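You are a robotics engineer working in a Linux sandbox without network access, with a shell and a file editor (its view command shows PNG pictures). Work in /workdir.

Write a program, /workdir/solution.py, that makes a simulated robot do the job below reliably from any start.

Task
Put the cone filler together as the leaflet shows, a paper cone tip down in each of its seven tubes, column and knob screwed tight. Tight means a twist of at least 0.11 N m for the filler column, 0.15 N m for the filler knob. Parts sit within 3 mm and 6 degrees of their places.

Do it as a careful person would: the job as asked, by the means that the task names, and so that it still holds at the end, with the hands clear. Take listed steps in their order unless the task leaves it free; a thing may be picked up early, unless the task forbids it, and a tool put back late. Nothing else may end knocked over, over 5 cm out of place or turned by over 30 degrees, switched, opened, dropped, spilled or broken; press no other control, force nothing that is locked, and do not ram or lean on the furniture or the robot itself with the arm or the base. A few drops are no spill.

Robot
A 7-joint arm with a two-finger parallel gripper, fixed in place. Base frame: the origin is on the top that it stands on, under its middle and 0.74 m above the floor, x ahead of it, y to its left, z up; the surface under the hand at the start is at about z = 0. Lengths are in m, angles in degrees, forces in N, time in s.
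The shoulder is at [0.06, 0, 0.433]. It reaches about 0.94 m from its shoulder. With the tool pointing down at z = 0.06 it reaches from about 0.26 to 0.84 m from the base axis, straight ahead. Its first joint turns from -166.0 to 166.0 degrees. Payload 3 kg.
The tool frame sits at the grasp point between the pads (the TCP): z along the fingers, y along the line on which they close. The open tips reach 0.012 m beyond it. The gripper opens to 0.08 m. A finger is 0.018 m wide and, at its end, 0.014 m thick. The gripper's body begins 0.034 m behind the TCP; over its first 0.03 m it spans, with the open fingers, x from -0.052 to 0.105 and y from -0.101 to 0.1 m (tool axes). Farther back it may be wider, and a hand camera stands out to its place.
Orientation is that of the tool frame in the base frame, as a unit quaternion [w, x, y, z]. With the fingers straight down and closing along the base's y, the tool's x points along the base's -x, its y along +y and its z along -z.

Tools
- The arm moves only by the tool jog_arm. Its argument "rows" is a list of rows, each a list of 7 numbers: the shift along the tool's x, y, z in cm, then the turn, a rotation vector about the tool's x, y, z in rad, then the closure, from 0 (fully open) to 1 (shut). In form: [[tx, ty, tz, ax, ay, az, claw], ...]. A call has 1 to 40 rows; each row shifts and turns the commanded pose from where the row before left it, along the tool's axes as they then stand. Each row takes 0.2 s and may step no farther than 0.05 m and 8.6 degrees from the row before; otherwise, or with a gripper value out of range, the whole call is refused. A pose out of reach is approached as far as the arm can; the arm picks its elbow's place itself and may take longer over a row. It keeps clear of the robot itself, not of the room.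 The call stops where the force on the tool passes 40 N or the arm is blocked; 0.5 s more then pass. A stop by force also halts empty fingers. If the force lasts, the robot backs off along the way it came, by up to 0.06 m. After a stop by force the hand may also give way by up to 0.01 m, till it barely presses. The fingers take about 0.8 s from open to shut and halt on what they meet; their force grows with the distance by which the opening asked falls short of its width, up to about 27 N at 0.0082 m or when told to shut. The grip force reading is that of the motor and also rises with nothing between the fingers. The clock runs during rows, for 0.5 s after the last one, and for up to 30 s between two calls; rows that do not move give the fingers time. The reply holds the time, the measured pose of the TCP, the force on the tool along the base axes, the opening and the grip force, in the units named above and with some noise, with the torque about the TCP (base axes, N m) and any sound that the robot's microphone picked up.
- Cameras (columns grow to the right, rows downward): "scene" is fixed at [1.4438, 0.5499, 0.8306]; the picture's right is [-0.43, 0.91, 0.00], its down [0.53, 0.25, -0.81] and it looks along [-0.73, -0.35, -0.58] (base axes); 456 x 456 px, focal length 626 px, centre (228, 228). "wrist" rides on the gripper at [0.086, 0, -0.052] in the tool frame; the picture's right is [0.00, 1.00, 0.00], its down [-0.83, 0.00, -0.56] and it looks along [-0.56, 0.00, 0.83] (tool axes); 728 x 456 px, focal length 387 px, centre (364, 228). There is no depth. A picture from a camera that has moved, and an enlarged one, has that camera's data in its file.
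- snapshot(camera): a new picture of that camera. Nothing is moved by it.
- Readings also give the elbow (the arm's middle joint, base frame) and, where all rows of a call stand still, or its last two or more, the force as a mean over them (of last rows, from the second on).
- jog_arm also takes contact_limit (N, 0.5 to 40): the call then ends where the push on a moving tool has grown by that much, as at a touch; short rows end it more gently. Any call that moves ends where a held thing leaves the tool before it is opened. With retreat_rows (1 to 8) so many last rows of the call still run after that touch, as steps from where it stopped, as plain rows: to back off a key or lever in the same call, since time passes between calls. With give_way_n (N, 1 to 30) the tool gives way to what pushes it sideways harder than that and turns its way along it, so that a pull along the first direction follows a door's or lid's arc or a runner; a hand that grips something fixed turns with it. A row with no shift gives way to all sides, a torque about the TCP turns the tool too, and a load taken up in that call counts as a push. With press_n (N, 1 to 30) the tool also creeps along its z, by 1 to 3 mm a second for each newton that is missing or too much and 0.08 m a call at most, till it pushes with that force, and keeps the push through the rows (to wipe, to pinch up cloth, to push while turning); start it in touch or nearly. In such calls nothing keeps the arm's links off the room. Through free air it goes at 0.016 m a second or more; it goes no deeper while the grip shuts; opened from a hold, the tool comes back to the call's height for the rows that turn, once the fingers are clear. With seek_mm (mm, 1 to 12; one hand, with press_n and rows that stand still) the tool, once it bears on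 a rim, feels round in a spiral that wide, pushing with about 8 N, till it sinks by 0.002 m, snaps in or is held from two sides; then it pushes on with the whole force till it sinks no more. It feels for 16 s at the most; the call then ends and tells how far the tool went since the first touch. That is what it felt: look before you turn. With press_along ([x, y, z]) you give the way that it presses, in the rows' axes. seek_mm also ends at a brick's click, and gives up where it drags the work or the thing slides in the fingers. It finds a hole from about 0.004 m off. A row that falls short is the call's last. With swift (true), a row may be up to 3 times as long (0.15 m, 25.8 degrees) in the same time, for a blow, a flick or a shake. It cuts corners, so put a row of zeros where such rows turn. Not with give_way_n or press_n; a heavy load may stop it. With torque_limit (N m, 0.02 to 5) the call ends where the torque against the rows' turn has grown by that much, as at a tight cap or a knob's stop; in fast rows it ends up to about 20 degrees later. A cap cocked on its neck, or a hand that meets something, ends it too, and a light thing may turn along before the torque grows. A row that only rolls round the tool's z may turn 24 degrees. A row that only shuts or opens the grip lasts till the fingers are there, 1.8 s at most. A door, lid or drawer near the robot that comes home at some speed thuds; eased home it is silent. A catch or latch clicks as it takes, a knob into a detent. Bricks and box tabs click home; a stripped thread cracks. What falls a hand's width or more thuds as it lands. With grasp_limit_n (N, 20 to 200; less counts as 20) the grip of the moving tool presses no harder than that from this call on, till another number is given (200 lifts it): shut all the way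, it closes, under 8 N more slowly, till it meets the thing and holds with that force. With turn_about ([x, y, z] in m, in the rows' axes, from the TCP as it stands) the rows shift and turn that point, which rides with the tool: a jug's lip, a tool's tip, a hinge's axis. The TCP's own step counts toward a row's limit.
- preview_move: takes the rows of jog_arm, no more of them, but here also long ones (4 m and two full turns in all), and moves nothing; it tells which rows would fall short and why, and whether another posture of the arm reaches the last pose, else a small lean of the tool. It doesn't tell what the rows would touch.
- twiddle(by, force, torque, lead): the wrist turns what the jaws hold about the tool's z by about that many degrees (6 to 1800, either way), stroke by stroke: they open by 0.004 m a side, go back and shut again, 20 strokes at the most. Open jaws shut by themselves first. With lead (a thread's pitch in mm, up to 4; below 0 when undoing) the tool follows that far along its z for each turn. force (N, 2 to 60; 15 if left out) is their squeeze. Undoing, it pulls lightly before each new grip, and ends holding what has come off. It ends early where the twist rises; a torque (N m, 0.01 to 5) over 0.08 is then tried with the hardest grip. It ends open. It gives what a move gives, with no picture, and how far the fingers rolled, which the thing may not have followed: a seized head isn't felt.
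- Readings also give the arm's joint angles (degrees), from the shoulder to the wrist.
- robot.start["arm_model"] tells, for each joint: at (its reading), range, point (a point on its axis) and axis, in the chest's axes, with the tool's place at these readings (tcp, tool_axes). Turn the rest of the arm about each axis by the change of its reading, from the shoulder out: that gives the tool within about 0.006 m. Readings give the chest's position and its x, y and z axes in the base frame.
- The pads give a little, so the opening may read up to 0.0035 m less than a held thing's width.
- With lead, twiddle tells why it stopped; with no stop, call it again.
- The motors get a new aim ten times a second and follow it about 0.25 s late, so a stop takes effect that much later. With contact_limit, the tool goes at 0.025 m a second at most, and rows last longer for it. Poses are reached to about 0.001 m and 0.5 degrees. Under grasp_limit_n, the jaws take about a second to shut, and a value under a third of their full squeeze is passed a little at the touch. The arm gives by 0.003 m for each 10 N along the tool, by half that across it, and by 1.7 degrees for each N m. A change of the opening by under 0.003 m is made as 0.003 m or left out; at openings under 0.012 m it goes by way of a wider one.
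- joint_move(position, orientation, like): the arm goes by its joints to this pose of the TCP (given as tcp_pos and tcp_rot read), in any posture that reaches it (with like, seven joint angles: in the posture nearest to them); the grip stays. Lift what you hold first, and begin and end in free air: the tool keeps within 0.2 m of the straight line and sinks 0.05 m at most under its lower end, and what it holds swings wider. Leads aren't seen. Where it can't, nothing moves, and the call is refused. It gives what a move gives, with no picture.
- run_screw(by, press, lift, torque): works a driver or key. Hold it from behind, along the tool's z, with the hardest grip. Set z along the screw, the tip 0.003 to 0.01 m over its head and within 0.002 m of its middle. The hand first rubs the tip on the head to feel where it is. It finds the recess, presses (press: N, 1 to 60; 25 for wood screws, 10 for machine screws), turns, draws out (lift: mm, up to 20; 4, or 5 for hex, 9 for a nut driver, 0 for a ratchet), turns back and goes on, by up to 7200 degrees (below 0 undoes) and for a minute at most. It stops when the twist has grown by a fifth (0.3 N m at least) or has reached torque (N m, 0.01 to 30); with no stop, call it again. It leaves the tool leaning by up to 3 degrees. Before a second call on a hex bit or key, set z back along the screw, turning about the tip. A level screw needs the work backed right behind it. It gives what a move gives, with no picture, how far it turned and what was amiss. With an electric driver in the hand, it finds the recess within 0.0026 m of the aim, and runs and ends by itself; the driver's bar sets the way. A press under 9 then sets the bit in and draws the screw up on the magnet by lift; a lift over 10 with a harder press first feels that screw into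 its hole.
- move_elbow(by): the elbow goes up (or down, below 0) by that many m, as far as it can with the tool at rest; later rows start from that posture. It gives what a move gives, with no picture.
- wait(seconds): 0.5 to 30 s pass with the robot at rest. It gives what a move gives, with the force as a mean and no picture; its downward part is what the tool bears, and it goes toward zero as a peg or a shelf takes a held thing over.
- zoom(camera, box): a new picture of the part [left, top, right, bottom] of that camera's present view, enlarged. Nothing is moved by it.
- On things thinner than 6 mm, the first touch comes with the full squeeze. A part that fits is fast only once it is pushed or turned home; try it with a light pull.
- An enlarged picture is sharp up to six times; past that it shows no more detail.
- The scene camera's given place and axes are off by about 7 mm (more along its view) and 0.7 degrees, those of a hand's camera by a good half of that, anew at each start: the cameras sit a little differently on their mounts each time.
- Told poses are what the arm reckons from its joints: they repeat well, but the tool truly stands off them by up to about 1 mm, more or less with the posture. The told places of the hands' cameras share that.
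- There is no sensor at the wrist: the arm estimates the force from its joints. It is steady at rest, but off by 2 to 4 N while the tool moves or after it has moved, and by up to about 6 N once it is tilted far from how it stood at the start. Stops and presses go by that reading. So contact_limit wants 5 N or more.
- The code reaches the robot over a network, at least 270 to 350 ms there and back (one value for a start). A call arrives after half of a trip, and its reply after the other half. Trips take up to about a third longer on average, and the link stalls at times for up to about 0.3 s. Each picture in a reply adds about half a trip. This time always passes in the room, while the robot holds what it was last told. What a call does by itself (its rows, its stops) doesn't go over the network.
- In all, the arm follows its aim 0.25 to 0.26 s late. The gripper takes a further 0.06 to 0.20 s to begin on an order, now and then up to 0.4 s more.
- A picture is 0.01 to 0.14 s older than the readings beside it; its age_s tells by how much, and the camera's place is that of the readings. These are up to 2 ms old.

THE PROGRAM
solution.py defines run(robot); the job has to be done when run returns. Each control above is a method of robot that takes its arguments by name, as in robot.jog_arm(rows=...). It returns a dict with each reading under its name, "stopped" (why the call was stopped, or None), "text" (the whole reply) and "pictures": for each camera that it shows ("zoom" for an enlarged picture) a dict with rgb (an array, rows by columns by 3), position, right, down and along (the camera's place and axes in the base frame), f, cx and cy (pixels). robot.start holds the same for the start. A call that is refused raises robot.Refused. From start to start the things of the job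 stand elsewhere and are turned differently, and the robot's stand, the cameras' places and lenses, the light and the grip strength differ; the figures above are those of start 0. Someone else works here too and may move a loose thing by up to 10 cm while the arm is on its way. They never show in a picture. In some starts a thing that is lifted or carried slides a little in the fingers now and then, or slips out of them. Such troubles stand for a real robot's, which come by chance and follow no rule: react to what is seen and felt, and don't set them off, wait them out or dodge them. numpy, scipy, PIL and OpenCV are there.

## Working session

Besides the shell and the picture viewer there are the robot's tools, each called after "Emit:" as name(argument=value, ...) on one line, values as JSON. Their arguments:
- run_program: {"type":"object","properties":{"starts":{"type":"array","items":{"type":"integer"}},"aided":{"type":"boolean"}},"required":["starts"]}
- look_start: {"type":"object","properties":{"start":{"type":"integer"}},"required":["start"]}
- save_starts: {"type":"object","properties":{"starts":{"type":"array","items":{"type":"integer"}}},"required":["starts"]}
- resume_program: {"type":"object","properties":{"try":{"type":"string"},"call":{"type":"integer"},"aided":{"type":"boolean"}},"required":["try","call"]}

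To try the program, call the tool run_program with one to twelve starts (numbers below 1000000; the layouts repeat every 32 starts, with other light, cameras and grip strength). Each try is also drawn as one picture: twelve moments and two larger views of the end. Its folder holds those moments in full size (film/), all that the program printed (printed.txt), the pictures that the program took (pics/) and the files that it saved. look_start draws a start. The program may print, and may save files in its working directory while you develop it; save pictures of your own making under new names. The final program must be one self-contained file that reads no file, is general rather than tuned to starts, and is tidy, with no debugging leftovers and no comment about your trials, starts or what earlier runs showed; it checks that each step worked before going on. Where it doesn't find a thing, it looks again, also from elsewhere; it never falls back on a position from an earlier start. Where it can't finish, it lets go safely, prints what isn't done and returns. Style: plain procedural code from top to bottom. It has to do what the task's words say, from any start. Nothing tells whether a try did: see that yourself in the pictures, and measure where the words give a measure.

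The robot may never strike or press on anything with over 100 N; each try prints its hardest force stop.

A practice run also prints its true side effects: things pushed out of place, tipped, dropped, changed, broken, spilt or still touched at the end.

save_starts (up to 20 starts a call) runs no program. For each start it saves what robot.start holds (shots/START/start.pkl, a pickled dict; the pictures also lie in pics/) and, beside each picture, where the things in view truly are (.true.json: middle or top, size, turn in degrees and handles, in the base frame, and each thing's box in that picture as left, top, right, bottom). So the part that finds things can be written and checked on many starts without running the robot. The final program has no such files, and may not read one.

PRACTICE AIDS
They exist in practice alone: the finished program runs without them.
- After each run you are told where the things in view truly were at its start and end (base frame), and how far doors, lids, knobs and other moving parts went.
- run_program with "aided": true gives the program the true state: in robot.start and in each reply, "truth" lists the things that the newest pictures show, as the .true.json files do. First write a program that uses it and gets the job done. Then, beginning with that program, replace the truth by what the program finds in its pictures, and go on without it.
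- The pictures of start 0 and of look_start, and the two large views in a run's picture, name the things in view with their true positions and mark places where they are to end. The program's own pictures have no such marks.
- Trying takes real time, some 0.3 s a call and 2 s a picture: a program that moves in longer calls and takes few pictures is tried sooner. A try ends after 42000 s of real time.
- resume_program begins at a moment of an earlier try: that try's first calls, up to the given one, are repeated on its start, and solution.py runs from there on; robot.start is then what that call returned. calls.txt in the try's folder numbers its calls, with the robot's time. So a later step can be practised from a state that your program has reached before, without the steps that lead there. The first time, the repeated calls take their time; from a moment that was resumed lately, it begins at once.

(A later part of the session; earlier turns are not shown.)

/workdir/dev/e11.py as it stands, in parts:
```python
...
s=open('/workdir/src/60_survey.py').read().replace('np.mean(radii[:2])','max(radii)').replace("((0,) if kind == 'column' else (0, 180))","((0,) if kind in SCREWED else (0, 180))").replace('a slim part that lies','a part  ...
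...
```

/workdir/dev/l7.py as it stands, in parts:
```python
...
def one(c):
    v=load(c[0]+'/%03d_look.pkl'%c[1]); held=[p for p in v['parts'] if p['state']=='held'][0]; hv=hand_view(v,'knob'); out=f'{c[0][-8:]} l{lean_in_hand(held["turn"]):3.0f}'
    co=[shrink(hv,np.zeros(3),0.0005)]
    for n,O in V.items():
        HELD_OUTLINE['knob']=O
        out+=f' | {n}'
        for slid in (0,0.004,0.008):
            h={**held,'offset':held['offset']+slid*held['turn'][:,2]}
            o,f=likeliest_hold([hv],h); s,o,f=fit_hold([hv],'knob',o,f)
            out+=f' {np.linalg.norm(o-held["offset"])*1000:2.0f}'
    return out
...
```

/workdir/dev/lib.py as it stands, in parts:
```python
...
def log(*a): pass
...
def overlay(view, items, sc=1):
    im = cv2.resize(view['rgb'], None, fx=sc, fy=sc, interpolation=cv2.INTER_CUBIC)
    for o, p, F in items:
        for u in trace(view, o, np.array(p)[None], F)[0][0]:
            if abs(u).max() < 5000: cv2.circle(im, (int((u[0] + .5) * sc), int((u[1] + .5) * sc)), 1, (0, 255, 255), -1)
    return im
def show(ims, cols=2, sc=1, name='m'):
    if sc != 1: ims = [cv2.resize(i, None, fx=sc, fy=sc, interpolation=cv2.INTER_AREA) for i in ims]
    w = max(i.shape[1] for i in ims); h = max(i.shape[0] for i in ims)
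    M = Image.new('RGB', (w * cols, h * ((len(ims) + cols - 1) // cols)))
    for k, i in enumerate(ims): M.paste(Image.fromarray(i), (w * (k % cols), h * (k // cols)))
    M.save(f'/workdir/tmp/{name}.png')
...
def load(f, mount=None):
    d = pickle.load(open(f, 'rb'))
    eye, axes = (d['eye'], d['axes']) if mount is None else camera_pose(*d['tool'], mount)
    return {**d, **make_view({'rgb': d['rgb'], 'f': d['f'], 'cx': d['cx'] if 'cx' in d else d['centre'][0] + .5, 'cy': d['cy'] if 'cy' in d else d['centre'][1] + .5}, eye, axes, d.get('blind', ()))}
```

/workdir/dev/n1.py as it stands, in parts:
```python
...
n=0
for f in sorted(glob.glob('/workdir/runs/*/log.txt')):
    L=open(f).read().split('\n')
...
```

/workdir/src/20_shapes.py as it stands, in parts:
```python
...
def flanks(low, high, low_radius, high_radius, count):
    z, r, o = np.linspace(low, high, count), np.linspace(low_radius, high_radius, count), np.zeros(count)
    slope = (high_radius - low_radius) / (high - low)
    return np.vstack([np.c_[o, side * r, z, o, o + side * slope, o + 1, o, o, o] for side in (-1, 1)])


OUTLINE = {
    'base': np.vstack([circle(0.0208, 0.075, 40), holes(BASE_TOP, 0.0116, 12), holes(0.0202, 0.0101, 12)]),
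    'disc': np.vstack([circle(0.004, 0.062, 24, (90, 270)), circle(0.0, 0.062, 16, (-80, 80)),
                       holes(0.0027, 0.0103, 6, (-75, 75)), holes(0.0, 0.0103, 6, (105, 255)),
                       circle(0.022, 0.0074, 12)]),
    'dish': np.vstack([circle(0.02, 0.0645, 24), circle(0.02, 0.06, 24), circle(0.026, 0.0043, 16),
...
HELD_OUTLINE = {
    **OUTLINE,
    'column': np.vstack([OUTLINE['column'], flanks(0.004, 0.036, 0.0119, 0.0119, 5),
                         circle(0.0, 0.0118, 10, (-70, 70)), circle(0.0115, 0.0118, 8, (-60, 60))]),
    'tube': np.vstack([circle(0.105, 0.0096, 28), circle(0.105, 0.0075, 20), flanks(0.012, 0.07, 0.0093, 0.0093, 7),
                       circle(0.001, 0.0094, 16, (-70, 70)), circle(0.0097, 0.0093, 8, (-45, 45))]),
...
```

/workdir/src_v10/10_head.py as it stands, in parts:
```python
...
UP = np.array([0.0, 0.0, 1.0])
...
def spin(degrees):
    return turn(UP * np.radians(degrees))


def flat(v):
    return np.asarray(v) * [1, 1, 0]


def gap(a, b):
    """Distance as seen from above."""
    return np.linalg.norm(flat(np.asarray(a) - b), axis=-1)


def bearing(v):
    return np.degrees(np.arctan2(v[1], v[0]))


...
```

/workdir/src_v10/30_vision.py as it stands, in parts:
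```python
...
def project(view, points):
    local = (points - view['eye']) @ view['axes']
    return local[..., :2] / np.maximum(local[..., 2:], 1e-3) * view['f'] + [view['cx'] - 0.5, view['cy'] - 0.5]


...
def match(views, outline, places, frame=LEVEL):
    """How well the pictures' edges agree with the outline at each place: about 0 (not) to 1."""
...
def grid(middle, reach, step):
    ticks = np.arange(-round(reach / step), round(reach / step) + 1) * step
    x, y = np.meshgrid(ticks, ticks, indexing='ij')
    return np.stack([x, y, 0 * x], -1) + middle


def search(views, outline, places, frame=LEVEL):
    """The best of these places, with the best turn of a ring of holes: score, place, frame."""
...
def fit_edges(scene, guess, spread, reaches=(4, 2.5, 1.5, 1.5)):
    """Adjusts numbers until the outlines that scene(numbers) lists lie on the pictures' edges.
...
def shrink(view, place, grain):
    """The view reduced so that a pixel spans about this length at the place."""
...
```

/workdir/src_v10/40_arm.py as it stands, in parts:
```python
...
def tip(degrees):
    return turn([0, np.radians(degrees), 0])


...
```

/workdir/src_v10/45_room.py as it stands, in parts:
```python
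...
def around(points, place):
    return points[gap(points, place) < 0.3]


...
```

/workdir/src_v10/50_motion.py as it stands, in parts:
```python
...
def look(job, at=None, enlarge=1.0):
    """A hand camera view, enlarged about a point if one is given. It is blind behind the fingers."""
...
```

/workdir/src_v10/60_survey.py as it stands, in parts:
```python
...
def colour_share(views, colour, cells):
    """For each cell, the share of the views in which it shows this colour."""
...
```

Emit:
run_program(starts=[48,49,50,51,52,53,32,33,35,38,42,44])

```text
start 48: the program ran to its end; ended at 124 s after 66 calls; force stops 0; side effects: none; picture: runs/063_start48/film.png
truly, at the start (base frame, m): filler base middle [0.451, 0.024, 0.017], turned 48.0 degrees; guide disc middle [0.203, 0.06, 0.011], turned 8.0 degrees; cone tube middle [0.186, -0.224, 0.059], turned 6.0 degrees; paper cone middle [0.599, -0.181, 0.061], turned -5.0 degrees; cone tube middle [0.227, -0.219, 0.059], turned 6.0 degrees; paper cone middle [0.641, -0.184, 0.061], turned -5.0 degrees; cone tube middle [0.269, -0.215, 0.059], turned 6.0 degrees; paper cone middle [0.683, -0.188, 0.061], turned -5.0 degrees; cone tube middle [0.311, -0.21, 0.059], turned 6.0 degrees; paper cone middle [0.725, -0.192, 0.061], turned -5.0 degrees; cone tube middle [0.201, -0.172, 0.059], turned 6.0 degrees; paper cone middle [0.625, -0.133, 0.061], turned -5.0 degrees; cone tube middle [0.243, -0.167, 0.059], turned 6.0 degrees; paper cone middle [0.666, -0.137, 0.061], turned -5.0 degrees; cone tube middle [0.285, -0.163, 0.059], turned 6.0 degrees; paper cone middle [0.708, -0.14, 0.061], turned -5.0 degrees
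truly, at the end (base frame, m): filler base middle [0.451, 0.024, 0.017], turned 48.0 degrees; guide disc middle [0.203, 0.06, 0.011], turned 8.0 degrees; cone tube middle [0.185, -0.225, 0.059], turned 7.0 degrees; paper cone middle [0.599, -0.181, 0.061], turned -5.0 degrees; cone tube middle [0.227, -0.22, 0.059], turned 6.0 degrees; paper cone middle [0.641, -0.184, 0.061], turned -5.0 degrees; cone tube middle [0.268, -0.215, 0.059], turned 6.0 degrees; paper cone middle [0.683, -0.188, 0.061], turned -5.0 degrees; cone tube middle [0.31, -0.21, 0.059], turned 7.0 degrees; paper cone middle [0.725, -0.192, 0.061], turned -5.0 degrees; cone tube middle [0.2, -0.172, 0.059], turned 7.0 degrees; paper cone middle [0.625, -0.133, 0.061], turned -5.0 degrees; cone tube middle [0.242, -0.167, 0.059], turned 6.0 degrees; paper cone middle [0.666, -0.137, 0.061], turned -5.0 degrees; cone tube middle [0.284, -0.163, 0.059], turned 7.0 degrees; paper cone middle [0.708, -0.14, 0.061], turned -5.0 degrees

start 49: the program ran to its end; ended at 128 s after 68 calls; force stops 0; side effects: none; picture: runs/063_start49/film.png
truly, at the start (base frame, m): filler base middle [0.303, 0.411, 0.017], turned -152.0 degrees; guide disc middle [0.496, 0.516, 0.011], turned -134.0 degrees; cone tube middle [0.484, 0.719, 0.059], turned -148.0 degrees; paper cone middle [0.13, 0.351, 0.061], turned -139.0 degrees; cone tube middle [0.448, 0.697, 0.059], turned -148.0 degrees; paper cone middle [0.099, 0.324, 0.061], turned -139.0 degrees; cone tube middle [0.413, 0.675, 0.059], turned -148.0 degrees; paper cone middle [0.067, 0.296, 0.061], turned -139.0 degrees; cone tube middle [0.377, 0.653, 0.059], turned -148.0 degrees; paper cone middle [0.035, 0.268,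 0.061], turned -139.0 degrees; cone tube middle [0.493, 0.666, 0.059], turned -148.0 degrees; paper cone middle [0.147, 0.3, 0.061], turned -139.0 degrees; cone tube middle [0.457, 0.644, 0.059], turned -148.0 degrees; paper cone middle [0.116, 0.272, 0.061], turned -139.0 degrees; cone tube middle [0.421, 0.621, 0.059], turned -148.0 degrees; paper cone middle [0.084, 0.244, 0.061], turned -139.0 degrees
truly, at the end (base frame, m): filler base middle [0.303, 0.411, 0.017], turned -152.0 degrees; guide disc middle [0.496, 0.516, 0.011], turned -134.0 degrees; cone tube middle [0.484, 0.719, 0.059], turned -148.0 degrees; paper cone middle [0.13, 0.351, 0.061], turned -139.0 degrees; cone tube middle [0.448, 0.697, 0.059], turned -148.0 degrees; paper cone middle [0.099, 0.324, 0.061], turned -139.0 degrees; cone tube middle [0.413, 0.675, 0.059], turned -148.0 degrees; paper cone middle [0.067, 0.296, 0.061], turned -139.0 degrees; cone tube middle [0.377, 0.653, 0.059], turned -148.0 degrees; paper cone middle [0.035, 0.268, 0.061], turned -139.0 degrees; cone tube middle [0.493, 0.666, 0.059], turned -148.0 degrees; paper cone middle [0.147, 0.3, 0.061], turned -139.0 degrees; cone tube middle [0.457, 0.644, 0.059], turned -148.0 degrees; paper cone middle [0.116, 0.272, 0.061], turned -139.0 degrees; cone tube middle [0.421, 0.621, 0.059], turned -148.0 degrees; paper cone middle [0.084, 0.244, 0.061], turned -139.0 degrees

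start 50: the simulator could not run this start; take another

start 51: the program ran to its end; ended at 121 s after 67 calls; force stops 0; side effects: none; picture: runs/063_start51/film.png
truly, at the start (base frame, m): filler base middle [0.373, 0.267, 0.017], turned -47.0 degrees; guide disc middle [0.231, 0.148, 0.011], turned 57.0 degrees; cone tube middle [0.253, -0.059, 0.059], turned 46.0 degrees; paper cone middle [0.658, 0.31, 0.061], turned 56.0 degrees; cone tube middle [0.282, -0.029, 0.059], turned 46.0 degrees; paper cone middle [0.682, 0.345, 0.061], turned 56.0 degrees; cone tube middle [0.311, 0.001, 0.059], turned 46.0 degrees; paper cone middle [0.706, 0.38, 0.061], turned 56.0 degrees; cone tube middle [0.341, 0.031, 0.059], turned 46.0 degrees; paper cone middle [0.729, 0.414, 0.061], turned 56.0 degrees; cone tube middle [0.231, -0.009, 0.059], turned 46.0 degrees; paper cone middle [0.629, 0.356, 0.061], turned 56.0 degrees; cone tube middle [0.261, 0.021, 0.059], turned 46.0 degrees; paper cone middle [0.653, 0.39, 0.061], turned 56.0 degrees; cone tube middle [0.29, 0.051, 0.059], turned 46.0 degrees; paper cone middle [0.676, 0.425, 0.061], turned 56.0 degrees
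truly, at the end (base frame, m): filler base middle [0.373, 0.267, 0.017], turned -47.0 degrees; guide disc middle [0.231, 0.148, 0.011], turned 57.0 degrees; cone tube middle [0.253, -0.059, 0.059], turned 46.0 degrees; paper cone middle [0.658, 0.31, 0.061], turned 56.0 degrees; cone tube middle [0.282, -0.029, 0.059], turned 46.0 degrees; paper cone middle [0.682, 0.345, 0.061], turned 56.0 degrees; cone tube middle [0.311, 0.001, 0.059], turned 46.0 degrees; paper cone middle [0.706, 0.38, 0.061], turned 56.0 degrees; cone tube middle [0.341, 0.031, 0.059], turned 46.0 degrees; paper cone middle [0.729, 0.414, 0.061], turned 56.0 degrees; cone tube middle [0.231, -0.009, 0.059], turned 46.0 degrees; paper cone middle [0.629, 0.356, 0.061], turned 56.0 degrees; cone tube middle [0.261, 0.021, 0.059], turned 46.0 degrees; paper cone middle [0.653, 0.39, 0.061], turned 56.0 degrees; cone tube middle [0.29, 0.051, 0.059], turned 46.0 degrees; paper cone middle [0.676, 0.425, 0.061], turned 56.0 degrees

start 52: the program ran to its end; ended at 124 s after 66 calls; force stops 0; side effects: none; picture: runs/063_start52/film.png
truly, at the start (base frame, m): filler base middle [0.409, 0.206, 0.017], turned 121.0 degrees; guide disc middle [0.23, 0.142, 0.011], turned 138.0 degrees; cone tube middle [0.248, -0.081, 0.059], turned 37.0 degrees; paper cone middle [0.639, 0.325, 0.061], turned 34.0 degrees; cone tube middle [0.281, -0.055, 0.059], turned 37.0 degrees; paper cone middle [0.674, 0.349, 0.061], turned 34.0 degrees; cone tube middle [0.315, -0.03, 0.059], turned 37.0 degrees; paper cone middle [0.709, 0.372, 0.061], turned 34.0 degrees; cone tube middle [0.348, -0.005, 0.059], turned 37.0 degrees; paper cone middle [0.743, 0.396, 0.061], turned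 34.0 degrees; cone tube middle [0.234, -0.028, 0.059], turned 37.0 degrees; paper cone middle [0.628, 0.378, 0.061], turned 34.0 degrees; cone tube middle [0.268, -0.003, 0.059], turned 37.0 degrees; paper cone middle [0.663, 0.402, 0.061], turned 34.0 degrees; cone tube middle [0.302, 0.023, 0.059], turned 37.0 degrees; paper cone middle [0.698, 0.425, 0.061], turned 34.0 degrees
truly, at the end (base frame, m): filler base middle [0.409, 0.206, 0.017], turned 121.0 degrees; guide disc middle [0.23, 0.142, 0.011], turned 138.0 degrees; cone tube middle [0.248, -0.081, 0.059], turned 37.0 degrees; paper cone middle [0.639, 0.325, 0.061], turned 34.0 degrees; cone tube middle [0.281, -0.055, 0.059], turned 37.0 degrees; paper cone middle [0.674, 0.349, 0.061], turned 34.0 degrees; cone tube middle [0.315, -0.03, 0.059], turned 37.0 degrees; paper cone middle [0.709, 0.372, 0.061], turned 34.0 degrees; cone tube middle [0.348, -0.005, 0.059], turned 37.0 degrees; paper cone middle [0.743, 0.396, 0.061], turned 34.0 degrees; cone tube middle [0.234, -0.028, 0.059], turned 37.0 degrees; paper cone middle [0.628, 0.378, 0.061], turned 34.0 degrees; cone tube middle [0.268, -0.003, 0.059], turned 37.0 degrees; paper cone middle [0.663, 0.402, 0.061], turned 34.0 degrees; cone tube middle [0.302, 0.023, 0.059], turned 37.0 degrees; paper cone middle [0.698, 0.425, 0.061], turned 34.0 degrees

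start 53: the program ran to its end; ended at 119 s after 65 calls; force stops 0; side effects: none; picture: runs/063_start53/film.png
truly, at the start (base frame, m): filler base middle [0.48, 0.244, 0.017], turned 100.0 degrees; guide disc middle [0.709, 0.413, 0.011], turned -141.0 degrees; cone tube middle [0.608, 0.596, 0.059], turned -130.0 degrees; paper cone middle [0.244, 0.315, 0.061], turned -146.0 degrees; cone tube middle [0.581, 0.564, 0.059], turned -130.0 degrees; paper cone middle [0.21, 0.291, 0.061], turned -146.0 degrees; cone tube middle [0.554, 0.532, 0.059], turned -130.0 degrees; paper cone middle [0.175, 0.267, 0.061], turned -146.0 degrees; cone tube middle [0.527, 0.5, 0.059], turned -130.0 degrees; paper cone middle [0.14, 0.244, 0.061], turned -146.0 degrees; cone tube middle [0.633, 0.548, 0.059], turned -130.0 degrees; paper cone middle [0.255, 0.262, 0.061], turned -146.0 degrees; cone tube middle [0.606, 0.516, 0.059], turned -130.0 degrees; paper cone middle [0.22, 0.238, 0.061], turned -146.0 degrees; cone tube middle [0.579, 0.484, 0.059], turned -130.0 degrees; paper cone middle [0.186, 0.214, 0.061], turned -146.0 degrees
truly, at the end (base frame, m): filler base middle [0.48, 0.244, 0.017], turned 100.0 degrees; guide disc middle [0.709, 0.413, 0.011], turned -141.0 degrees; cone tube middle [0.608, 0.596, 0.059], turned -130.0 degrees; paper cone middle [0.244, 0.315, 0.061], turned -146.0 degrees; cone tube middle [0.581, 0.564, 0.059], turned -130.0 degrees; paper cone middle [0.21, 0.291, 0.061], turned -146.0 degrees; cone tube middle [0.554, 0.532, 0.059], turned -130.0 degrees; paper cone middle [0.175, 0.267, 0.061], turned -146.0 degrees; cone tube middle [0.527, 0.5, 0.059], turned -130.0 degrees; paper cone middle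 [0.14, 0.244, 0.061], turned -146.0 degrees; cone tube middle [0.633, 0.548, 0.059], turned -130.0 degrees; paper cone middle [0.255, 0.262, 0.061], turned -146.0 degrees; cone tube middle [0.606, 0.516, 0.059], turned -130.0 degrees; paper cone middle [0.22, 0.238, 0.061], turned -146.0 degrees; cone tube middle [0.579, 0.484, 0.059], turned -130.0 degrees; paper cone middle [0.186, 0.214, 0.061], turned -146.0 degrees

start 32: the program ran to its end; ended at 121 s after 65 calls; force stops 0; side effects: none; picture: runs/063_start32/film.png
truly, at the start (base frame, m): filler base middle [0.488, 0.069, 0.017], turned 178.0 degrees; guide disc middle [0.732, 0.034, 0.011], turned 113.0 degrees; cone tube middle [0.822, 0.222, 0.059], turned -175.0 degrees; paper cone middle [0.339, 0.272, 0.061], turned -177.0 degrees; cone tube middle [0.78, 0.219, 0.059], turned -175.0 degrees; paper cone middle [0.297, 0.27, 0.061], turned -177.0 degrees; cone tube middle [0.738, 0.215, 0.059], turned -175.0 degrees; paper cone middle [0.255, 0.268, 0.061], turned -177.0 degrees; cone tube middle [0.696, 0.212, 0.059], turned -175.0 degrees; paper cone middle [0.213, 0.266, 0.061], turned -177.0 degrees; cone tube middle [0.805, 0.17, 0.059], turned -175.0 degrees; paper cone middle [0.32, 0.221, 0.061], turned -177.0 degrees; cone tube middle [0.763, 0.167, 0.059], turned -175.0 degrees; paper cone middle [0.278, 0.219, 0.061], turned -177.0 degrees; cone tube middle [0.721, 0.164, 0.059], turned -175.0 degrees; paper cone middle [0.236, 0.217, 0.061], turned -177.0 degrees
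truly, at the end (base frame, m): filler base middle [0.488, 0.069, 0.017], turned 178.0 degrees; guide disc middle [0.732, 0.034, 0.011], turned 113.0 degrees; cone tube middle [0.822, 0.222, 0.059], turned -175.0 degrees; paper cone middle [0.339, 0.272, 0.061], turned -177.0 degrees; cone tube middle [0.78, 0.219, 0.059], turned -175.0 degrees; paper cone middle [0.297, 0.27, 0.061], turned -177.0 degrees; cone tube middle [0.738, 0.215, 0.059], turned -175.0 degrees; paper cone middle [0.255, 0.268, 0.061], turned -177.0 degrees; cone tube middle [0.696, 0.212, 0.059], turned -175.0 degrees; paper cone middle [0.213, 0.266, 0.061], turned -177.0 degrees; cone tube middle [0.805, 0.17, 0.059], turned -175.0 degrees; paper cone middle [0.32, 0.221, 0.061], turned -177.0 degrees; cone tube middle [0.763, 0.167, 0.059], turned -175.0 degrees; paper cone middle [0.278, 0.219, 0.061], turned -177.0 degrees; cone tube middle [0.721, 0.164, 0.059], turned -175.0 degrees; paper cone middle [0.236, 0.217, 0.061], turned -177.0 degrees

start 33: the program ran to its end; ended at 118 s after 66 calls; force stops 0; side effects: none; picture: runs/063_start33/film.png
truly, at the start (base frame, m): filler base middle [0.07, -0.529, 0.017], turned 13.0 degrees; guide disc middle [-0.017, -0.754, 0.011], turned -25.0 degrees; cone tube middle [0.196, -0.81, 0.059], turned 98.0 degrees; paper cone middle [0.254, -0.393, 0.061], turned 92.0 degrees; cone tube middle [0.19, -0.768, 0.059], turned 98.0 degrees; paper cone middle [0.252, -0.351, 0.061], turned 92.0 degrees; cone tube middle [0.184, -0.726, 0.059], turned 98.0 degrees; paper cone middle [0.25, -0.309, 0.061], turned 92.0 degrees; cone tube middle [0.179, -0.685, 0.059], turned 98.0 degrees; paper cone middle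 [0.249, -0.267, 0.061], turned 92.0 degrees; cone tube middle [0.143, -0.796, 0.059], turned 98.0 degrees; paper cone middle [0.203, -0.374, 0.061], turned 92.0 degrees; cone tube middle [0.138, -0.754, 0.059], turned 98.0 degrees; paper cone middle [0.201, -0.332, 0.061], turned 92.0 degrees; cone tube middle [0.132, -0.712, 0.059], turned 98.0 degrees; paper cone middle [0.2, -0.29, 0.061], turned 92.0 degrees
truly, at the end (base frame, m): filler base middle [0.07, -0.529, 0.017], turned 13.0 degrees; guide disc middle [-0.017, -0.754, 0.011], turned -25.0 degrees; cone tube middle [0.196, -0.81, 0.059], turned 98.0 degrees; paper cone middle [0.254, -0.393, 0.061], turned 92.0 degrees; cone tube middle [0.19, -0.768, 0.059], turned 98.0 degrees; paper cone middle [0.252, -0.351, 0.061], turned 92.0 degrees; cone tube middle [0.184, -0.726, 0.059], turned 98.0 degrees; paper cone middle [0.25, -0.309, 0.061], turned 92.0 degrees; cone tube middle [0.179, -0.685, 0.059], turned 98.0 degrees; paper cone middle [0.249, -0.267, 0.061], turned 92.0 degrees; cone tube middle [0.143, -0.796, 0.059], turned 98.0 degrees; paper cone middle [0.203, -0.374, 0.061], turned 92.0 degrees; cone tube middle [0.138, -0.754, 0.059], turned 98.0 degrees; paper cone middle [0.201, -0.332, 0.061], turned 92.0 degrees; cone tube middle [0.132, -0.712, 0.059], turned 98.0 degrees; paper cone middle [0.2, -0.29, 0.061], turned 92.0 degrees

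start 35: the program ran to its end; ended at 121 s after 66 calls; force stops 0; side effects: none; picture: runs/063_start35/film.png
truly, at the start (base frame, m): filler base middle [0.451, -0.028, 0.017], turned 56.0 degrees; guide disc middle [0.235, 0.085, 0.011], turned -85.0 degrees; cone tube middle [0.177, -0.152, 0.059], turned 27.0 degrees; paper cone middle [0.661, -0.146, 0.061], turned 3.0 degrees; cone tube middle [0.215, -0.132, 0.059], turned 27.0 degrees; paper cone middle [0.703, -0.144, 0.061], turned 3.0 degrees; cone tube middle [0.252, -0.113, 0.059], turned 27.0 degrees; paper cone middle [0.745, -0.142, 0.061], turned 3.0 degrees; cone tube middle [0.289, -0.094, 0.059], turned 27.0 degrees; paper cone middle [0.787, -0.139, 0.061], turned 3.0 degrees; cone tube middle [0.173, -0.097, 0.059], turned 27.0 degrees; paper cone middle [0.679, -0.095, 0.061], turned 3.0 degrees; cone tube middle [0.21, -0.078, 0.059], turned 27.0 degrees; paper cone middle [0.721, -0.093, 0.061], turned 3.0 degrees; cone tube middle [0.248, -0.059, 0.059], turned 27.0 degrees; paper cone middle [0.763, -0.091, 0.061], turned 3.0 degrees
truly, at the end (base frame, m): filler base middle [0.451, -0.028, 0.017], turned 56.0 degrees; guide disc middle [0.235, 0.085, 0.011], turned -85.0 degrees; cone tube middle [0.177, -0.152, 0.059], turned 27.0 degrees; paper cone middle [0.661, -0.146, 0.061], turned 3.0 degrees; cone tube middle [0.215, -0.132, 0.059], turned 27.0 degrees; paper cone middle [0.703, -0.144, 0.061], turned 3.0 degrees; cone tube middle [0.252, -0.113, 0.059], turned 27.0 degrees; paper cone middle [0.745, -0.142, 0.061], turned 3.0 degrees; cone tube middle [0.289, -0.094, 0.059], turned 27.0 degrees; paper cone middle [0.787, -0.139, 0.061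], turned 3.0 degrees; cone tube middle [0.173, -0.097, 0.059], turned 27.0 degrees; paper cone middle [0.679, -0.095, 0.061], turned 3.0 degrees; cone tube middle [0.21, -0.078, 0.059], turned 27.0 degrees; paper cone middle [0.721, -0.093, 0.061], turned 3.0 degrees; cone tube middle [0.248, -0.059, 0.059], turned 27.0 degrees; paper cone middle [0.763, -0.091, 0.061], turned 3.0 degrees

start 38: the program ran to its end; ended at 130 s after 68 calls; force stops 0; side effects: none; picture: runs/063_start38/film.png
truly, at the start (base frame, m): filler base middle [0.428, -0.12, 0.017], turned -94.0 degrees; guide disc middle [0.213, -0.059, 0.011], turned 157.0 degrees; cone tube middle [0.157, -0.231, 0.059], turned -32.0 degrees; paper cone middle [0.671, -0.23, 0.061], turned 2.0 degrees; cone tube middle [0.193, -0.253, 0.059], turned -32.0 degrees; paper cone middle [0.713, -0.229, 0.061], turned 2.0 degrees; cone tube middle [0.229, -0.275, 0.059], turned -32.0 degrees; paper cone middle [0.755, -0.227, 0.061], turned 2.0 degrees; cone tube middle [0.264, -0.297, 0.059], turned -32.0 degrees; paper cone middle [0.796, -0.226, 0.061], turned 2.0 degrees; cone tube middle [0.201, -0.199, 0.059], turned -32.0 degrees; paper cone middle [0.69, -0.179, 0.061], turned 2.0 degrees; cone tube middle [0.237, -0.221, 0.059], turned -32.0 degrees; paper cone middle [0.732, -0.178, 0.061], turned 2.0 degrees; cone tube middle [0.273, -0.243, 0.059], turned -32.0 degrees; paper cone middle [0.774, -0.177, 0.061], turned 2.0 degrees
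truly, at the end (base frame, m): filler base middle [0.428, -0.12, 0.017], turned -94.0 degrees; guide disc middle [0.213, -0.059, 0.011], turned 157.0 degrees; cone tube middle [0.157, -0.231, 0.059], turned -32.0 degrees; paper cone middle [0.671, -0.23, 0.061], turned 2.0 degrees; cone tube middle [0.193, -0.253, 0.059], turned -32.0 degrees; paper cone middle [0.713, -0.229, 0.061], turned 2.0 degrees; cone tube middle [0.229, -0.275, 0.059], turned -32.0 degrees; paper cone middle [0.755, -0.227, 0.061], turned 2.0 degrees; cone tube middle [0.264, -0.297, 0.059], turned -32.0 degrees; paper cone middle [0.796, -0.226, 0.061], turned 2.0 degrees; cone tube middle [0.201, -0.199, 0.059], turned -32.0 degrees; paper cone middle [0.69, -0.179, 0.061], turned 2.0 degrees; cone tube middle [0.237, -0.221, 0.059], turned -32.0 degrees; paper cone middle [0.732, -0.178, 0.061], turned 2.0 degrees; cone tube middle [0.273, -0.243, 0.059], turned -32.0 degrees; paper cone middle [0.774, -0.177, 0.061], turned 2.0 degrees

start 42: the program ran to its end; ended at 129 s after 66 calls; force stops 0; side effects: none; picture: runs/063_start42/film.png
truly, at the start (base frame, m): filler base middle [0.526, 0.047, 0.017], turned 174.0 degrees; guide disc middle [0.818, 0.015, 0.011], turned -109.0 degrees; cone tube middle [0.816, 0.21, 0.059], turned -175.0 degrees; paper cone middle [0.299, 0.222, 0.061], turned -168.0 degrees; cone tube middle [0.774, 0.207, 0.059], turned -175.0 degrees; paper cone middle [0.258, 0.213, 0.061], turned -168.0 degrees; cone tube middle [0.732, 0.203, 0.059], turned -175.0 degrees; paper cone middle [0.217, 0.205, 0.061], turned -168.0 degrees; cone tube middle [0.69, 0.2, 0.059], turned -175.0 degrees; paper cone middle [0.176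, 0.196, 0.061], turned -168.0 degrees; cone tube middle [0.799, 0.158, 0.059], turned -175.0 degrees; paper cone middle [0.289, 0.169, 0.061], turned -168.0 degrees; cone tube middle [0.757, 0.155, 0.059], turned -175.0 degrees; paper cone middle [0.248, 0.16, 0.061], turned -168.0 degrees; cone tube middle [0.715, 0.151, 0.059], turned -175.0 degrees; paper cone middle [0.207, 0.151, 0.061], turned -168.0 degrees
truly, at the end (base frame, m): filler base middle [0.526, 0.047, 0.017], turned 174.0 degrees; guide disc middle [0.818, 0.015, 0.011], turned -109.0 degrees; cone tube middle [0.816, 0.21, 0.059], turned -175.0 degrees; paper cone middle [0.299, 0.222, 0.061], turned -168.0 degrees; cone tube middle [0.774, 0.207, 0.059], turned -175.0 degrees; paper cone middle [0.258, 0.213, 0.061], turned -168.0 degrees; cone tube middle [0.732, 0.203, 0.059], turned -175.0 degrees; paper cone middle [0.217, 0.205, 0.061], turned -168.0 degrees; cone tube middle [0.69, 0.2, 0.059], turned -175.0 degrees; paper cone middle [0.176, 0.196, 0.061], turned -168.0 degrees; cone tube middle [0.799, 0.158, 0.059], turned -175.0 degrees; paper cone middle [0.289, 0.169, 0.061], turned -168.0 degrees; cone tube middle [0.757, 0.155, 0.059], turned -175.0 degrees; paper cone middle [0.248, 0.16, 0.061], turned -168.0 degrees; cone tube middle [0.715, 0.151, 0.059], turned -175.0 degrees; paper cone middle [0.207, 0.151, 0.061], turned -168.0 degrees

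start 44: the program ran to its end; ended at 128 s after 67 calls; force stops 0; side effects: none; picture: runs/063_start44/film.png
truly, at the start (base frame, m): filler base middle [0.428, -0.12, 0.017], turned 13.0 degrees; guide disc middle [0.216, 0.069, 0.011], turned -36.0 degrees; cone tube middle [0.104, -0.21, 0.059], turned -7.0 degrees; paper cone middle [0.614, -0.304, 0.061], turned 9.0 degrees; cone tube middle [0.146, -0.215, 0.059], turned -7.0 degrees; paper cone middle [0.655, -0.297, 0.061], turned 9.0 degrees; cone tube middle [0.187, -0.22, 0.059], turned -7.0 degrees; paper cone middle [0.697, -0.291, 0.061], turned 9.0 degrees; cone tube middle [0.229, -0.226, 0.059], turned -7.0 degrees; paper cone middle [0.738, -0.284, 0.061], turned 9.0 degrees; cone tube middle [0.131, -0.163, 0.059], turned -7.0 degrees; paper cone middle [0.627, -0.251, 0.061], turned 9.0 degrees; cone tube middle [0.173, -0.168, 0.059], turned -7.0 degrees; paper cone middle [0.668, -0.245, 0.061], turned 9.0 degrees; cone tube middle [0.215, -0.174, 0.059], turned -7.0 degrees; paper cone middle [0.71, -0.238, 0.061], turned 9.0 degrees
truly, at the end (base frame, m): filler base middle [0.428, -0.12, 0.017], turned 13.0 degrees; guide disc middle [0.216, 0.069, 0.011], turned -36.0 degrees; cone tube middle [0.104, -0.21, 0.059], turned -7.0 degrees; paper cone middle [0.614, -0.304, 0.061], turned 9.0 degrees; cone tube middle [0.146, -0.215, 0.059], turned -7.0 degrees; paper cone middle [0.655, -0.297, 0.061], turned 9.0 degrees; cone tube middle [0.187, -0.22, 0.059], turned -7.0 degrees; paper cone middle [0.697, -0.291, 0.061], turned 9.0 degrees; cone tube middle [0.229, -0.226, 0.059], turned -7.0 degrees; paper cone middle [0.738, -0.284, 0.061],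 turned 9.0 degrees; cone tube middle [0.131, -0.163, 0.059], turned -7.0 degrees; paper cone middle [0.627, -0.251, 0.061], turned 9.0 degrees; cone tube middle [0.173, -0.168, 0.059], turned -7.0 degrees; paper cone middle [0.668, -0.245, 0.061], turned 9.0 degrees; cone tube middle [0.215, -0.174, 0.059], turned -7.0 degrees; paper cone middle [0.71, -0.238, 0.061], turned 9.0 degrees
```

```bash
cd /workdir/dev; grep -h "DROP" ../runs/063*/log.txt; cat > n3.py <<'EOF'
from lib import *
import re
ims=[]
for r in sorted(glob.glob('/workdir/runs/063*')):
    try: t=open(r+'/log.txt').read()
    except: continue
    k=int(re.search(r'CLOSE (\d+)',t)[1])
    im=pickle.load(open(r+'/%03d_look.pkl'%k,'rb'))['rgb'].copy()
    cv2.putText(im,r[-7:],(10,30),0,1,(255,255,255),2); ims.append(im[:400,100:628])
show(ims,3,0.95)
EOF
python3 n3.py
```

```text
DROP 0.74 0.14 1 11 [476.4, 177.2, 281.4]
DROP 0.38 0.14 7 11 [73.2, -529.4, 281.9]
DROP 0.44 0.14 2 11 [471.1, -110.2, 282.5]
DROP 0.33 0.14 5 9 [429.9, -131.0, 282.6]
DROP 0.34 0.14 6 11 [527.8, 72.1, 281.9]
DROP 0.62 0.14 3 10 [413.3, -176.7, 281.9]
DROP 0.11 0.116 0 15 [406.8, -205.7, 306.2]
DROP 0.81 0.14 8 11 [312.4, 404.5, 281.8]
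DROP 0.76 0.14 9 12 [365.6, 272.3, 282.3]
DROP 0.48 0.14 3 9 [432.8, 177.9, 282.4]
DROP 0.99 0.14 7 13 [452.4, 265.4, 282.1]
```

View /workdir/tmp/m.png

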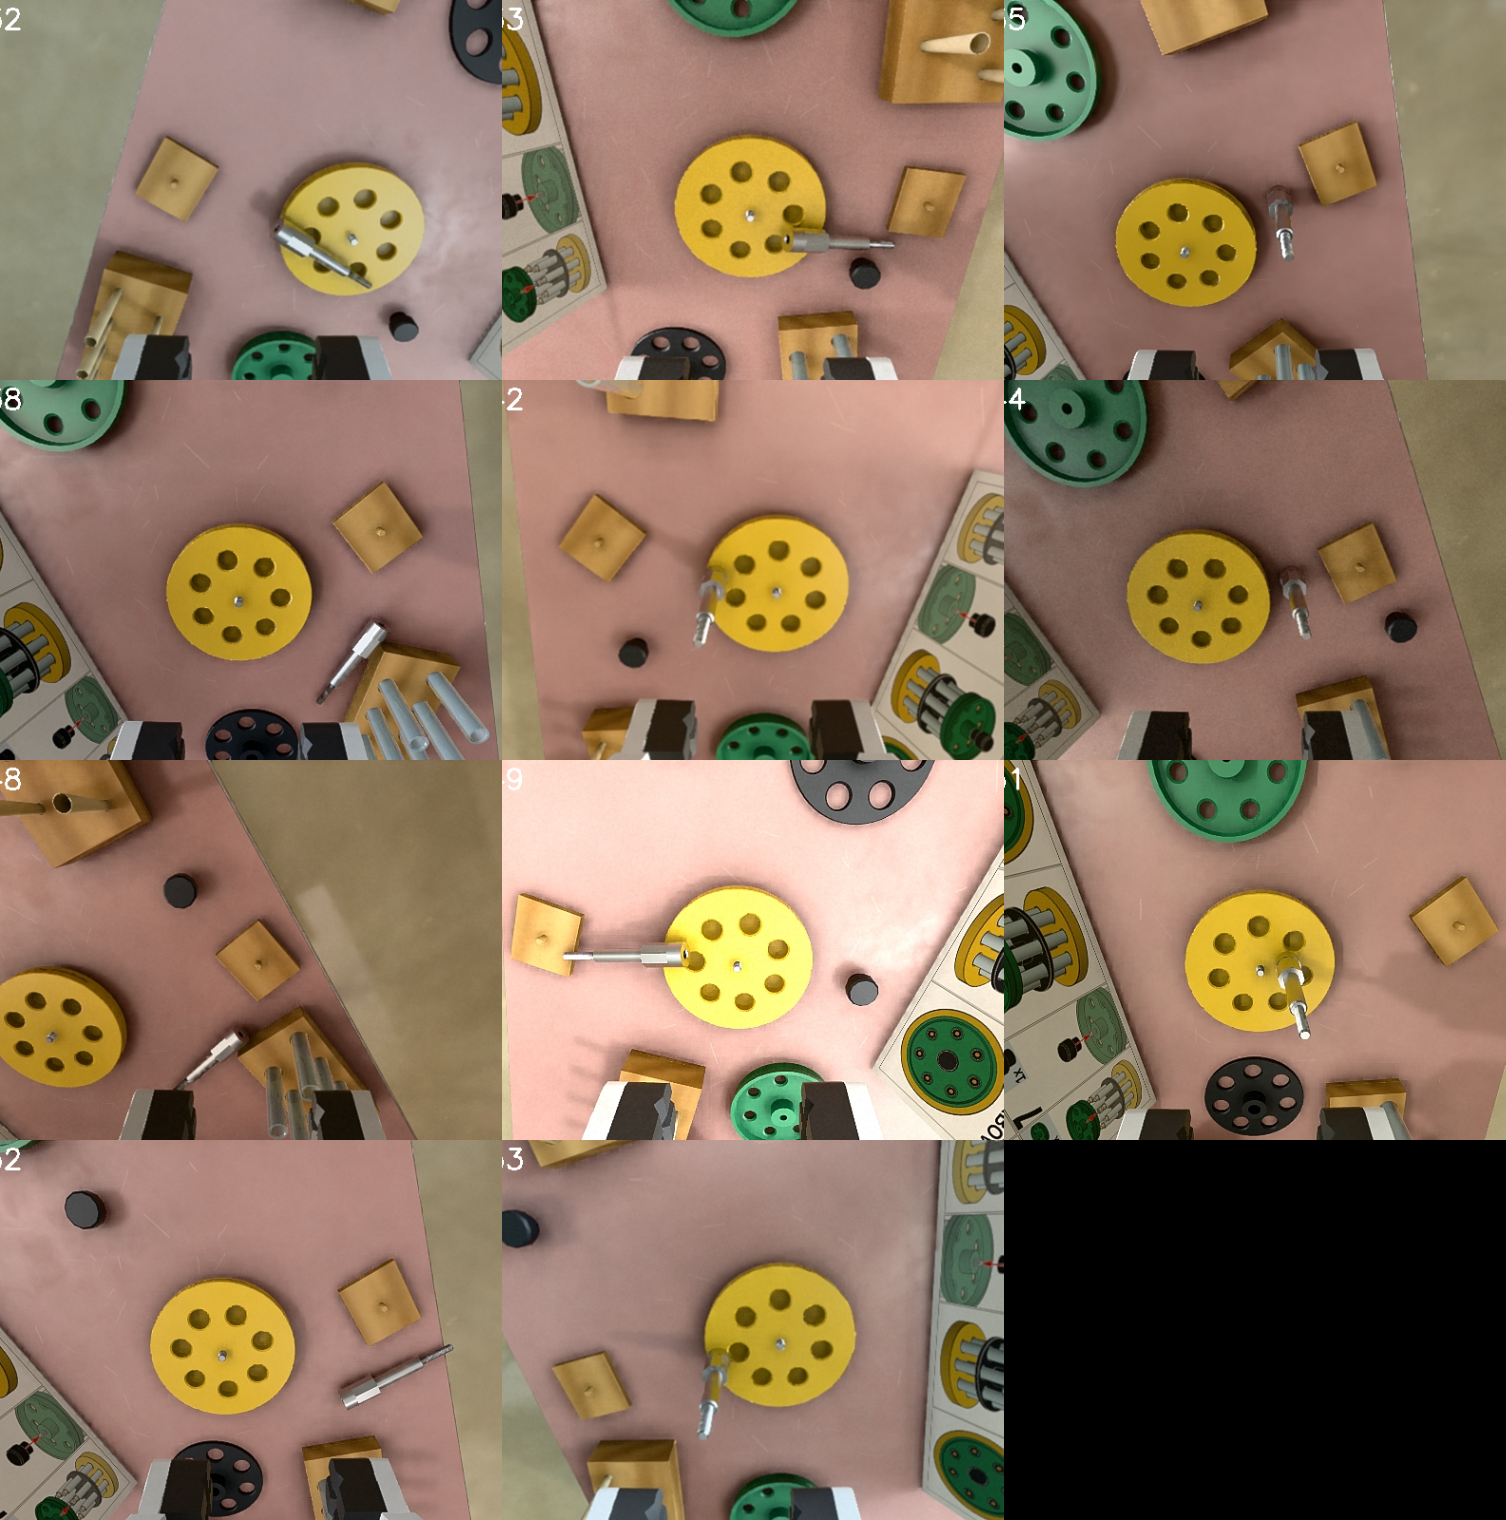

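```bash
cd /workdir/dev; cat > n4.py <<'EOF'
from lib import *
import re
from multiprocessing import Pool
def cases():
    out=[]
    for r in sorted(glob.glob('/workdir/runs/063*')):
        try: t=open(r+'/log.txt').read()
        except: continue
        a=int(re.search(r'VIEWS (\d+)',t)[1]); k=int(re.search(r'CLOSE (\d+)',t)[1]); n=len(glob.glob(r+'/*look.pkl'))
        out.append((r,range(a,k),range(k,n),'drop'))
    out.append(('/workdir/runs/056_start72',range(18,22),range(22,25),'survey'))
    out.append(('/workdir/runs/062_start19',range(20,24),range(24,27),'survey'))
    return out
def get(c):
    L=lambda ks:[load(c[0]+'/%03d_look.pkl'%k) for k in ks]
    return L(c[1]),L(c[2]),pickle.load(open(c[0]+'/mark_%s.pkl'%c[3],'rb'))[0]
W=HELD_OUTLINE['column']
SIDE=np.vstack([flanks(0.004,0.036,0.0117,0.0117,4),flanks(0.046,0.088,0.007,0.007,4),flanks(0.1,0.124,0.004,0.004,3)])
def poses(views,outline,middles,headings,slopes):
    frames=[spin(h)@tip(90-s) for h in headings for s in slopes]
    return sorted((search(views,outline,middles-f[:,2]*0.065,f) for f in frames),key=lambda e:-e[0])
def fit(views,place,frame,free=1.0):
    mid=place+frame[:,2]*0.065
    def pose(v):
        f=spin(v[3])@frame@tip(v[4]); return v[:3]-f[:,2]*0.065,f
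    v,_=fit_edges(lambda v:[(w,W,*pose(v)) for w in views],[*mid,0,0],[0.003,0.003,0.004*free,3,5*free])
    return pose(v)
def desc(e): return '%.2f %s h%.0f s%.0f'%(e[0],np.round((e[1]+e[2][:,2]*0.065)*1000).astype(int).tolist(),bearing(e[2][:,2]),np.degrees(np.arcsin(e[2][2,2])))
def one(c):
    far,close,job=get(c); base=job['base']['place']; t=time.time()
    co=[shrink(v,base,0.002) for v in far]
    cells=grid(flat(base),0.3,0.003); ms=[]
    for z in (0.012,0.023,0.034):
        p=cells+UP*z
        other=sum(colour_share(far,k,p) for k in ('table','yellow','green'))
        ms.append(p[(other<0.6)&~(gap(p[:,:,None],job['fixed'][::7])<0.0).any(2)] if 0 else p[other<0.6])
    ms=np.vstack(ms); n=len(ms)
    ly=poses(co,SIDE,ms,range(0,360,6),[0]); t1=time.time()-t
    cells=grid(flat(base),0.3,0.002)
    up=[search(co,W[::2],cells+UP*z) for z in (0,0.01,0.022)]; t2=time.time()-t-t1
    return f'{c[0][-7:]} n{n} t{t1:.0f} {t2:.0f}\n  L '+' | '.join(desc(e) for e in ly[:4])+'\n  U '+' | '.join(desc(e) for e in up)
if __name__=='__main__':
    cv2.setNumThreads(1)
    with Pool(2) as p:
        for o in p.imap(one,cases()[:4]): print(o,flush=True)
EOF
export OMP_NUM_THREADS=1 OPENBLAS_NUM_THREADS=1; time python3 n4.py
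```

```text
start32 n28423 t19 8
  L 0.80 [599, -135, 12] h12 s0 | 0.77 [629, -132, 12] h6 s0 | 0.76 [551, -141, 23] h-174 s0 | 0.76 [458, 84, 23] h-102 s0
  U 0.34 [528, 79, 65] h0 s90 | 0.34 [726, 163, 75] h0 s90 | 0.34 [696, 211, 87] h0 s90
start33 n32638 t21 8
  L 0.72 [-108, -460, 12] h-84 s0 | 0.69 [-99, -547, 12] h90 s0 | 0.68 [-99, -535, 12] h96 s0 | 0.67 [-99, -544, 12] h-90 s0
  U 0.34 [121, -549, 65] h0 s90 | 0.32 [119, -551, 75] h0 s90 | 0.30 [63, -569, 87] h0 s90
start35 n29542 t20 8
  L 0.79 [490, 170, 23] h-174 s0 | 0.78 [370, 176, 12] h180 s0 | 0.77 [415, 170, 23] h-6 s0 | 0.76 [256, 173, 23] h0 s0
  U 0.40 [479, -134, 65] h0 s90 | 0.35 [479, -132, 75] h0 s90 | 0.31 [249, -58, 87] h0 s90
start38 n29813 t20 8
  L 0.76 [549, 69, 12] h-174 s0 | 0.75 [309, 72, 12] h-6 s0 | 0.75 [303, -207, 12] h132 s0 | 0.74 [399, 72, 12] h180 s0
  U 0.33 [471, -122, 65] h0 s90 | 0.30 [471, -122, 75] h0 s90 | 0.28 [277, -240, 87] h0 s90
real	0m57.634s
user	1m43.629s
sys	0m8.688s
```

```bash
cd /workdir/dev; cat > n5.py <<'EOF'
from n4 import *
def one(c):
    far,close,job=get(c); base=job['base']['place']; t=time.time(); mid=job.get('dropped',flat(base))
    co=[shrink(v,mid,0.0015) for v in close]; fine=[shrink(v,mid,0.001) for v in close]
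    cells=grid(mid,0.18,0.003); ms=[]
    tall=job['fixed'][job['fixed'][:,2]>0.04]
    for z in (0.012,0.022,0.032):
        p=cells+UP*z
        other=sum(colour_share(close,k,p) for k in ('table','yellow','green'))
        ms.append(p[(other<0.7)])
    ms=np.vstack(ms); n0=len(ms); ms=ms[gap(ms[:,None],around(tall,mid)).min(1,initial=1)>0.02]; n=len(ms)
    ly=poses(co,SIDE,ms,range(0,360,4),[0]); t1=time.time()-t
    cells=grid(mid,0.18,0.002)
    up=[search(co,OUTLINE['column'],cells+UP*z) for z in (0,0.01,0.022)]; t2=time.time()-t-t1
    R=[]
    for e in ly[:5]+up:
        p,f=fit(co,*e[1:]); p,f=fit(close,p,f); R.append((match(fine,W,p,f)[0],p,f))
    b=max(R,key=lambda e:e[0])
    im=overlay(close[0],[(W,b[1],b[2])]); u=project(close[0],b[1]+b[2][:,2]*0.065).astype(int).clip([130,130],[598,326]); im=im[u[1]-130:u[1]+130,u[0]-130:u[0]+130]
    return f'{c[0][-7:]} n{n0} {n} t{t1:.0f} {t2:.0f}\n  L '+' | '.join(desc(e) for e in ly[:3])+'\n  U '+' | '.join(desc(e) for e in up)+'\n  R '+' '.join('%.2f'%e[0] for e in R)+'  '+desc(b),im
if __name__=='__main__':
    cv2.setNumThreads(1); ims=[]
    with Pool(2) as p:
        for o,im in p.imap(one,cases()): print(o,flush=True); ims.append(im)
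    show(ims,5)
EOF
export OMP_NUM_THREADS=1 OPENBLAS_NUM_THREADS=1; time python3 n5.py
```

```text
start32 n8968 8968 t9 4
  L 0.70 [458, 84, 22] h80 s0 | 0.69 [461, 84, 22] h-108 s0 | 0.69 [464, 81, 22] h76 s0
  U 0.29 [322, 213, 65] h0 s90 | 0.23 [656, 199, 75] h0 s90 | 0.26 [324, 197, 87] h0 s90
  R 0.10 0.23 0.16 0.11 0.10 0.24 0.18 0.13  0.24 [323, 211, 69] h1 s90
start33 n3958 3958 t3 3
  L 0.69 [-101, -547, 12] h92 s0 | 0.66 [-107, -442, 22] h-80 s0 | 0.65 [-107, -427, 22] h-76 s0
  U 0.33 [123, -707, 65] h0 s90 | 0.33 [115, -703, 75] h0 s90 | 0.27 [145, -673, 87] h0 s90
  R 0.01 0.02 0.05 -0.00 0.03 0.26 0.26 0.20  0.26 [116, -703, 75] h-179 s89
start35 n6020 6020 t5 3
  L 0.54 [651, -29, 32] h164 s0 | 0.54 [651, -32, 32] h160 s0 | 0.53 [651, -29, 32] h168 s0
  U 0.38 [477, -136, 65] h0 s90 | 0.31 [307, -100, 75] h0 s90 | 0.30 [307, -100, 87] h0 s90
  R 0.12 0.11 0.14 0.10 0.12 0.50 0.30 0.27  0.50 [477, -137, 64] h-0 s90
start38 n2426 2426 t2 4
  L 0.64 [310, -215, 12] h132 s0 | 0.63 [310, -212, 12] h128 s0 | 0.61 [310, -212, 12] h136 s0
  U 0.32 [284, -231, 65] h0 s90 | 0.32 [270, -241, 75] h0 s90 | 0.33 [264, -261, 87] h0 s90
  R 0.15 0.13 0.14 0.29 0.02 0.23 0.32 0.26  0.32 [272, -240, 80] h0 s90
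start42 n3020 3020 t3 3
  L 0.81 [501, -105, 12] h0 s0 | 0.80 [405, -99, 12] h172 s0 | 0.80 [582, -108, 12] h176 s0
  U 0.31 [674, 200, 65] h0 s90 | 0.31 [534, 112, 75] h0 s90 | 0.55 [532, 112, 87] h0 s90
  R -0.03 -0.03 0.00 0.02 0.03 0.26 0.43 0.58  0.58 [532, 111, 86] h0 s90
start44 n2333 2333 t2 4
  L 0.39 [254, -9, 12] h172 s0 | 0.39 [239, 0, 12] h168 s0 | 0.38 [239, 0, 12] h176 s0
  U 0.47 [405, -219, 65] h0 s90 | 0.24 [259, -245, 75] h0 s90 | 0.24 [265, -259, 87] h0 s90
  R 0.06 0.11 0.11 -0.02 0.12 0.54 0.16 0.10  0.54 [404, -219, 64] h-0 s90
start48 n19707 19707 t16 4
  L 0.70 [326, -83, 12] h108 s0 | 0.69 [326, -80, 12] h112 s0 | 0.69 [323, -77, 22] h-76 s0
  U 0.34 [277, -206, 65] h0 s90 | 0.30 [229, -198, 75] h0 s90 | 0.34 [227, -196, 87] h0 s90
  R 0.13 0.18 0.28 0.20 0.23 0.24 0.23 0.32  0.32 [229, -198, 90] h2 s88
start49 n9050 8794 t8 4
  L 0.79 [453, 288, 12] h44 s0 | 0.78 [492, 318, 12] h-144 s0 | 0.78 [447, 282, 12] h40 s0
  U 0.25 [410, 570, 65] h0 s90 | 0.25 [418, 253, 75] h0 s90 | 0.27 [396, 578, 87] h0 s90
  R -0.02 0.02 0.00 0.04 0.02 0.17 0.14 0.22  0.22 [399, 581, 83] h6 s86
start51 n8469 6494 t6 3
  L 0.78 [258, 371, 12] h-128 s0 | 0.78 [207, 305, 12] h52 s0 | 0.78 [279, 395, 12] h-124 s0
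  U 0.27 [400, 260, 65] h0 s90 | 0.38 [396, 250, 75] h0 s90 | 0.64 [396, 250, 87] h0 s90
  R -0.02 0.02 -0.00 -0.00 0.00 0.23 0.45 0.67  0.67 [396, 251, 86] h-179 s90
start52 n5759 5751 t5 3
  L 0.71 [253, 301, 22] h56 s0 | 0.70 [253, 304, 22] h48 s0 | 0.70 [256, 298, 32] h52 s0
  U 0.32 [269, 12, 65] h0 s90 | 0.33 [301, 38, 75] h0 s90 | 0.29 [287, 26, 87] h0 s90
  R 0.04 -0.03 0.01 0.23 0.24 0.26 0.23 0.24  0.26 [268, 11, 64] h-2 s89
start53 n3274 2601 t2 3
  L 0.74 [575, 124, 22] h48 s0 | 0.73 [533, 85, 22] h-144 s0 | 0.71 [569, 115, 12] h44 s0
  U 0.27 [428, 297, 65] h0 s90 | 0.28 [562, 99, 75] h0 s90 | 0.47 [430, 283, 87] h0 s90
  R 0.02 0.04 0.06 0.06 0.03 0.23 0.19 0.53  0.53 [430, 285, 86] h0 s90
start72 n3298 3298 t3 4
  L 0.71 [207, -528, 22] h32 s0 | 0.69 [156, -555, 22] h36 s0 | 0.69 [213, -528, 12] h28 s0
  U 0.18 [206, -536, 65] h0 s90 | 0.16 [198, -526, 75] h0 s90 | 0.19 [46, -466, 87] h0 s90
  R 0.13 0.13 0.03 0.11 0.24 0.13 0.04 0.13  0.24 [203, -531, 22] h-157 s3
start19 n8089 6512 t6 3
  L 0.80 [199, 303, 12] h48 s0 | 0.78 [295, 423, 12] h-120 s0 | 0.78 [286, 408, 12] h-124 s0
  U 0.27 [391, 255, 65] h0 s90 | 0.36 [389, 255, 75] h0 s90 | 0.58 [391, 257, 87] h0 s90
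  R 0.01 0.09 0.02 0.11 0.00 0.29 0.40 0.68  0.68 [390, 257, 87] h-0 s90
real	1m15.827s
user	2m18.420s
sys	0m4.052s
```

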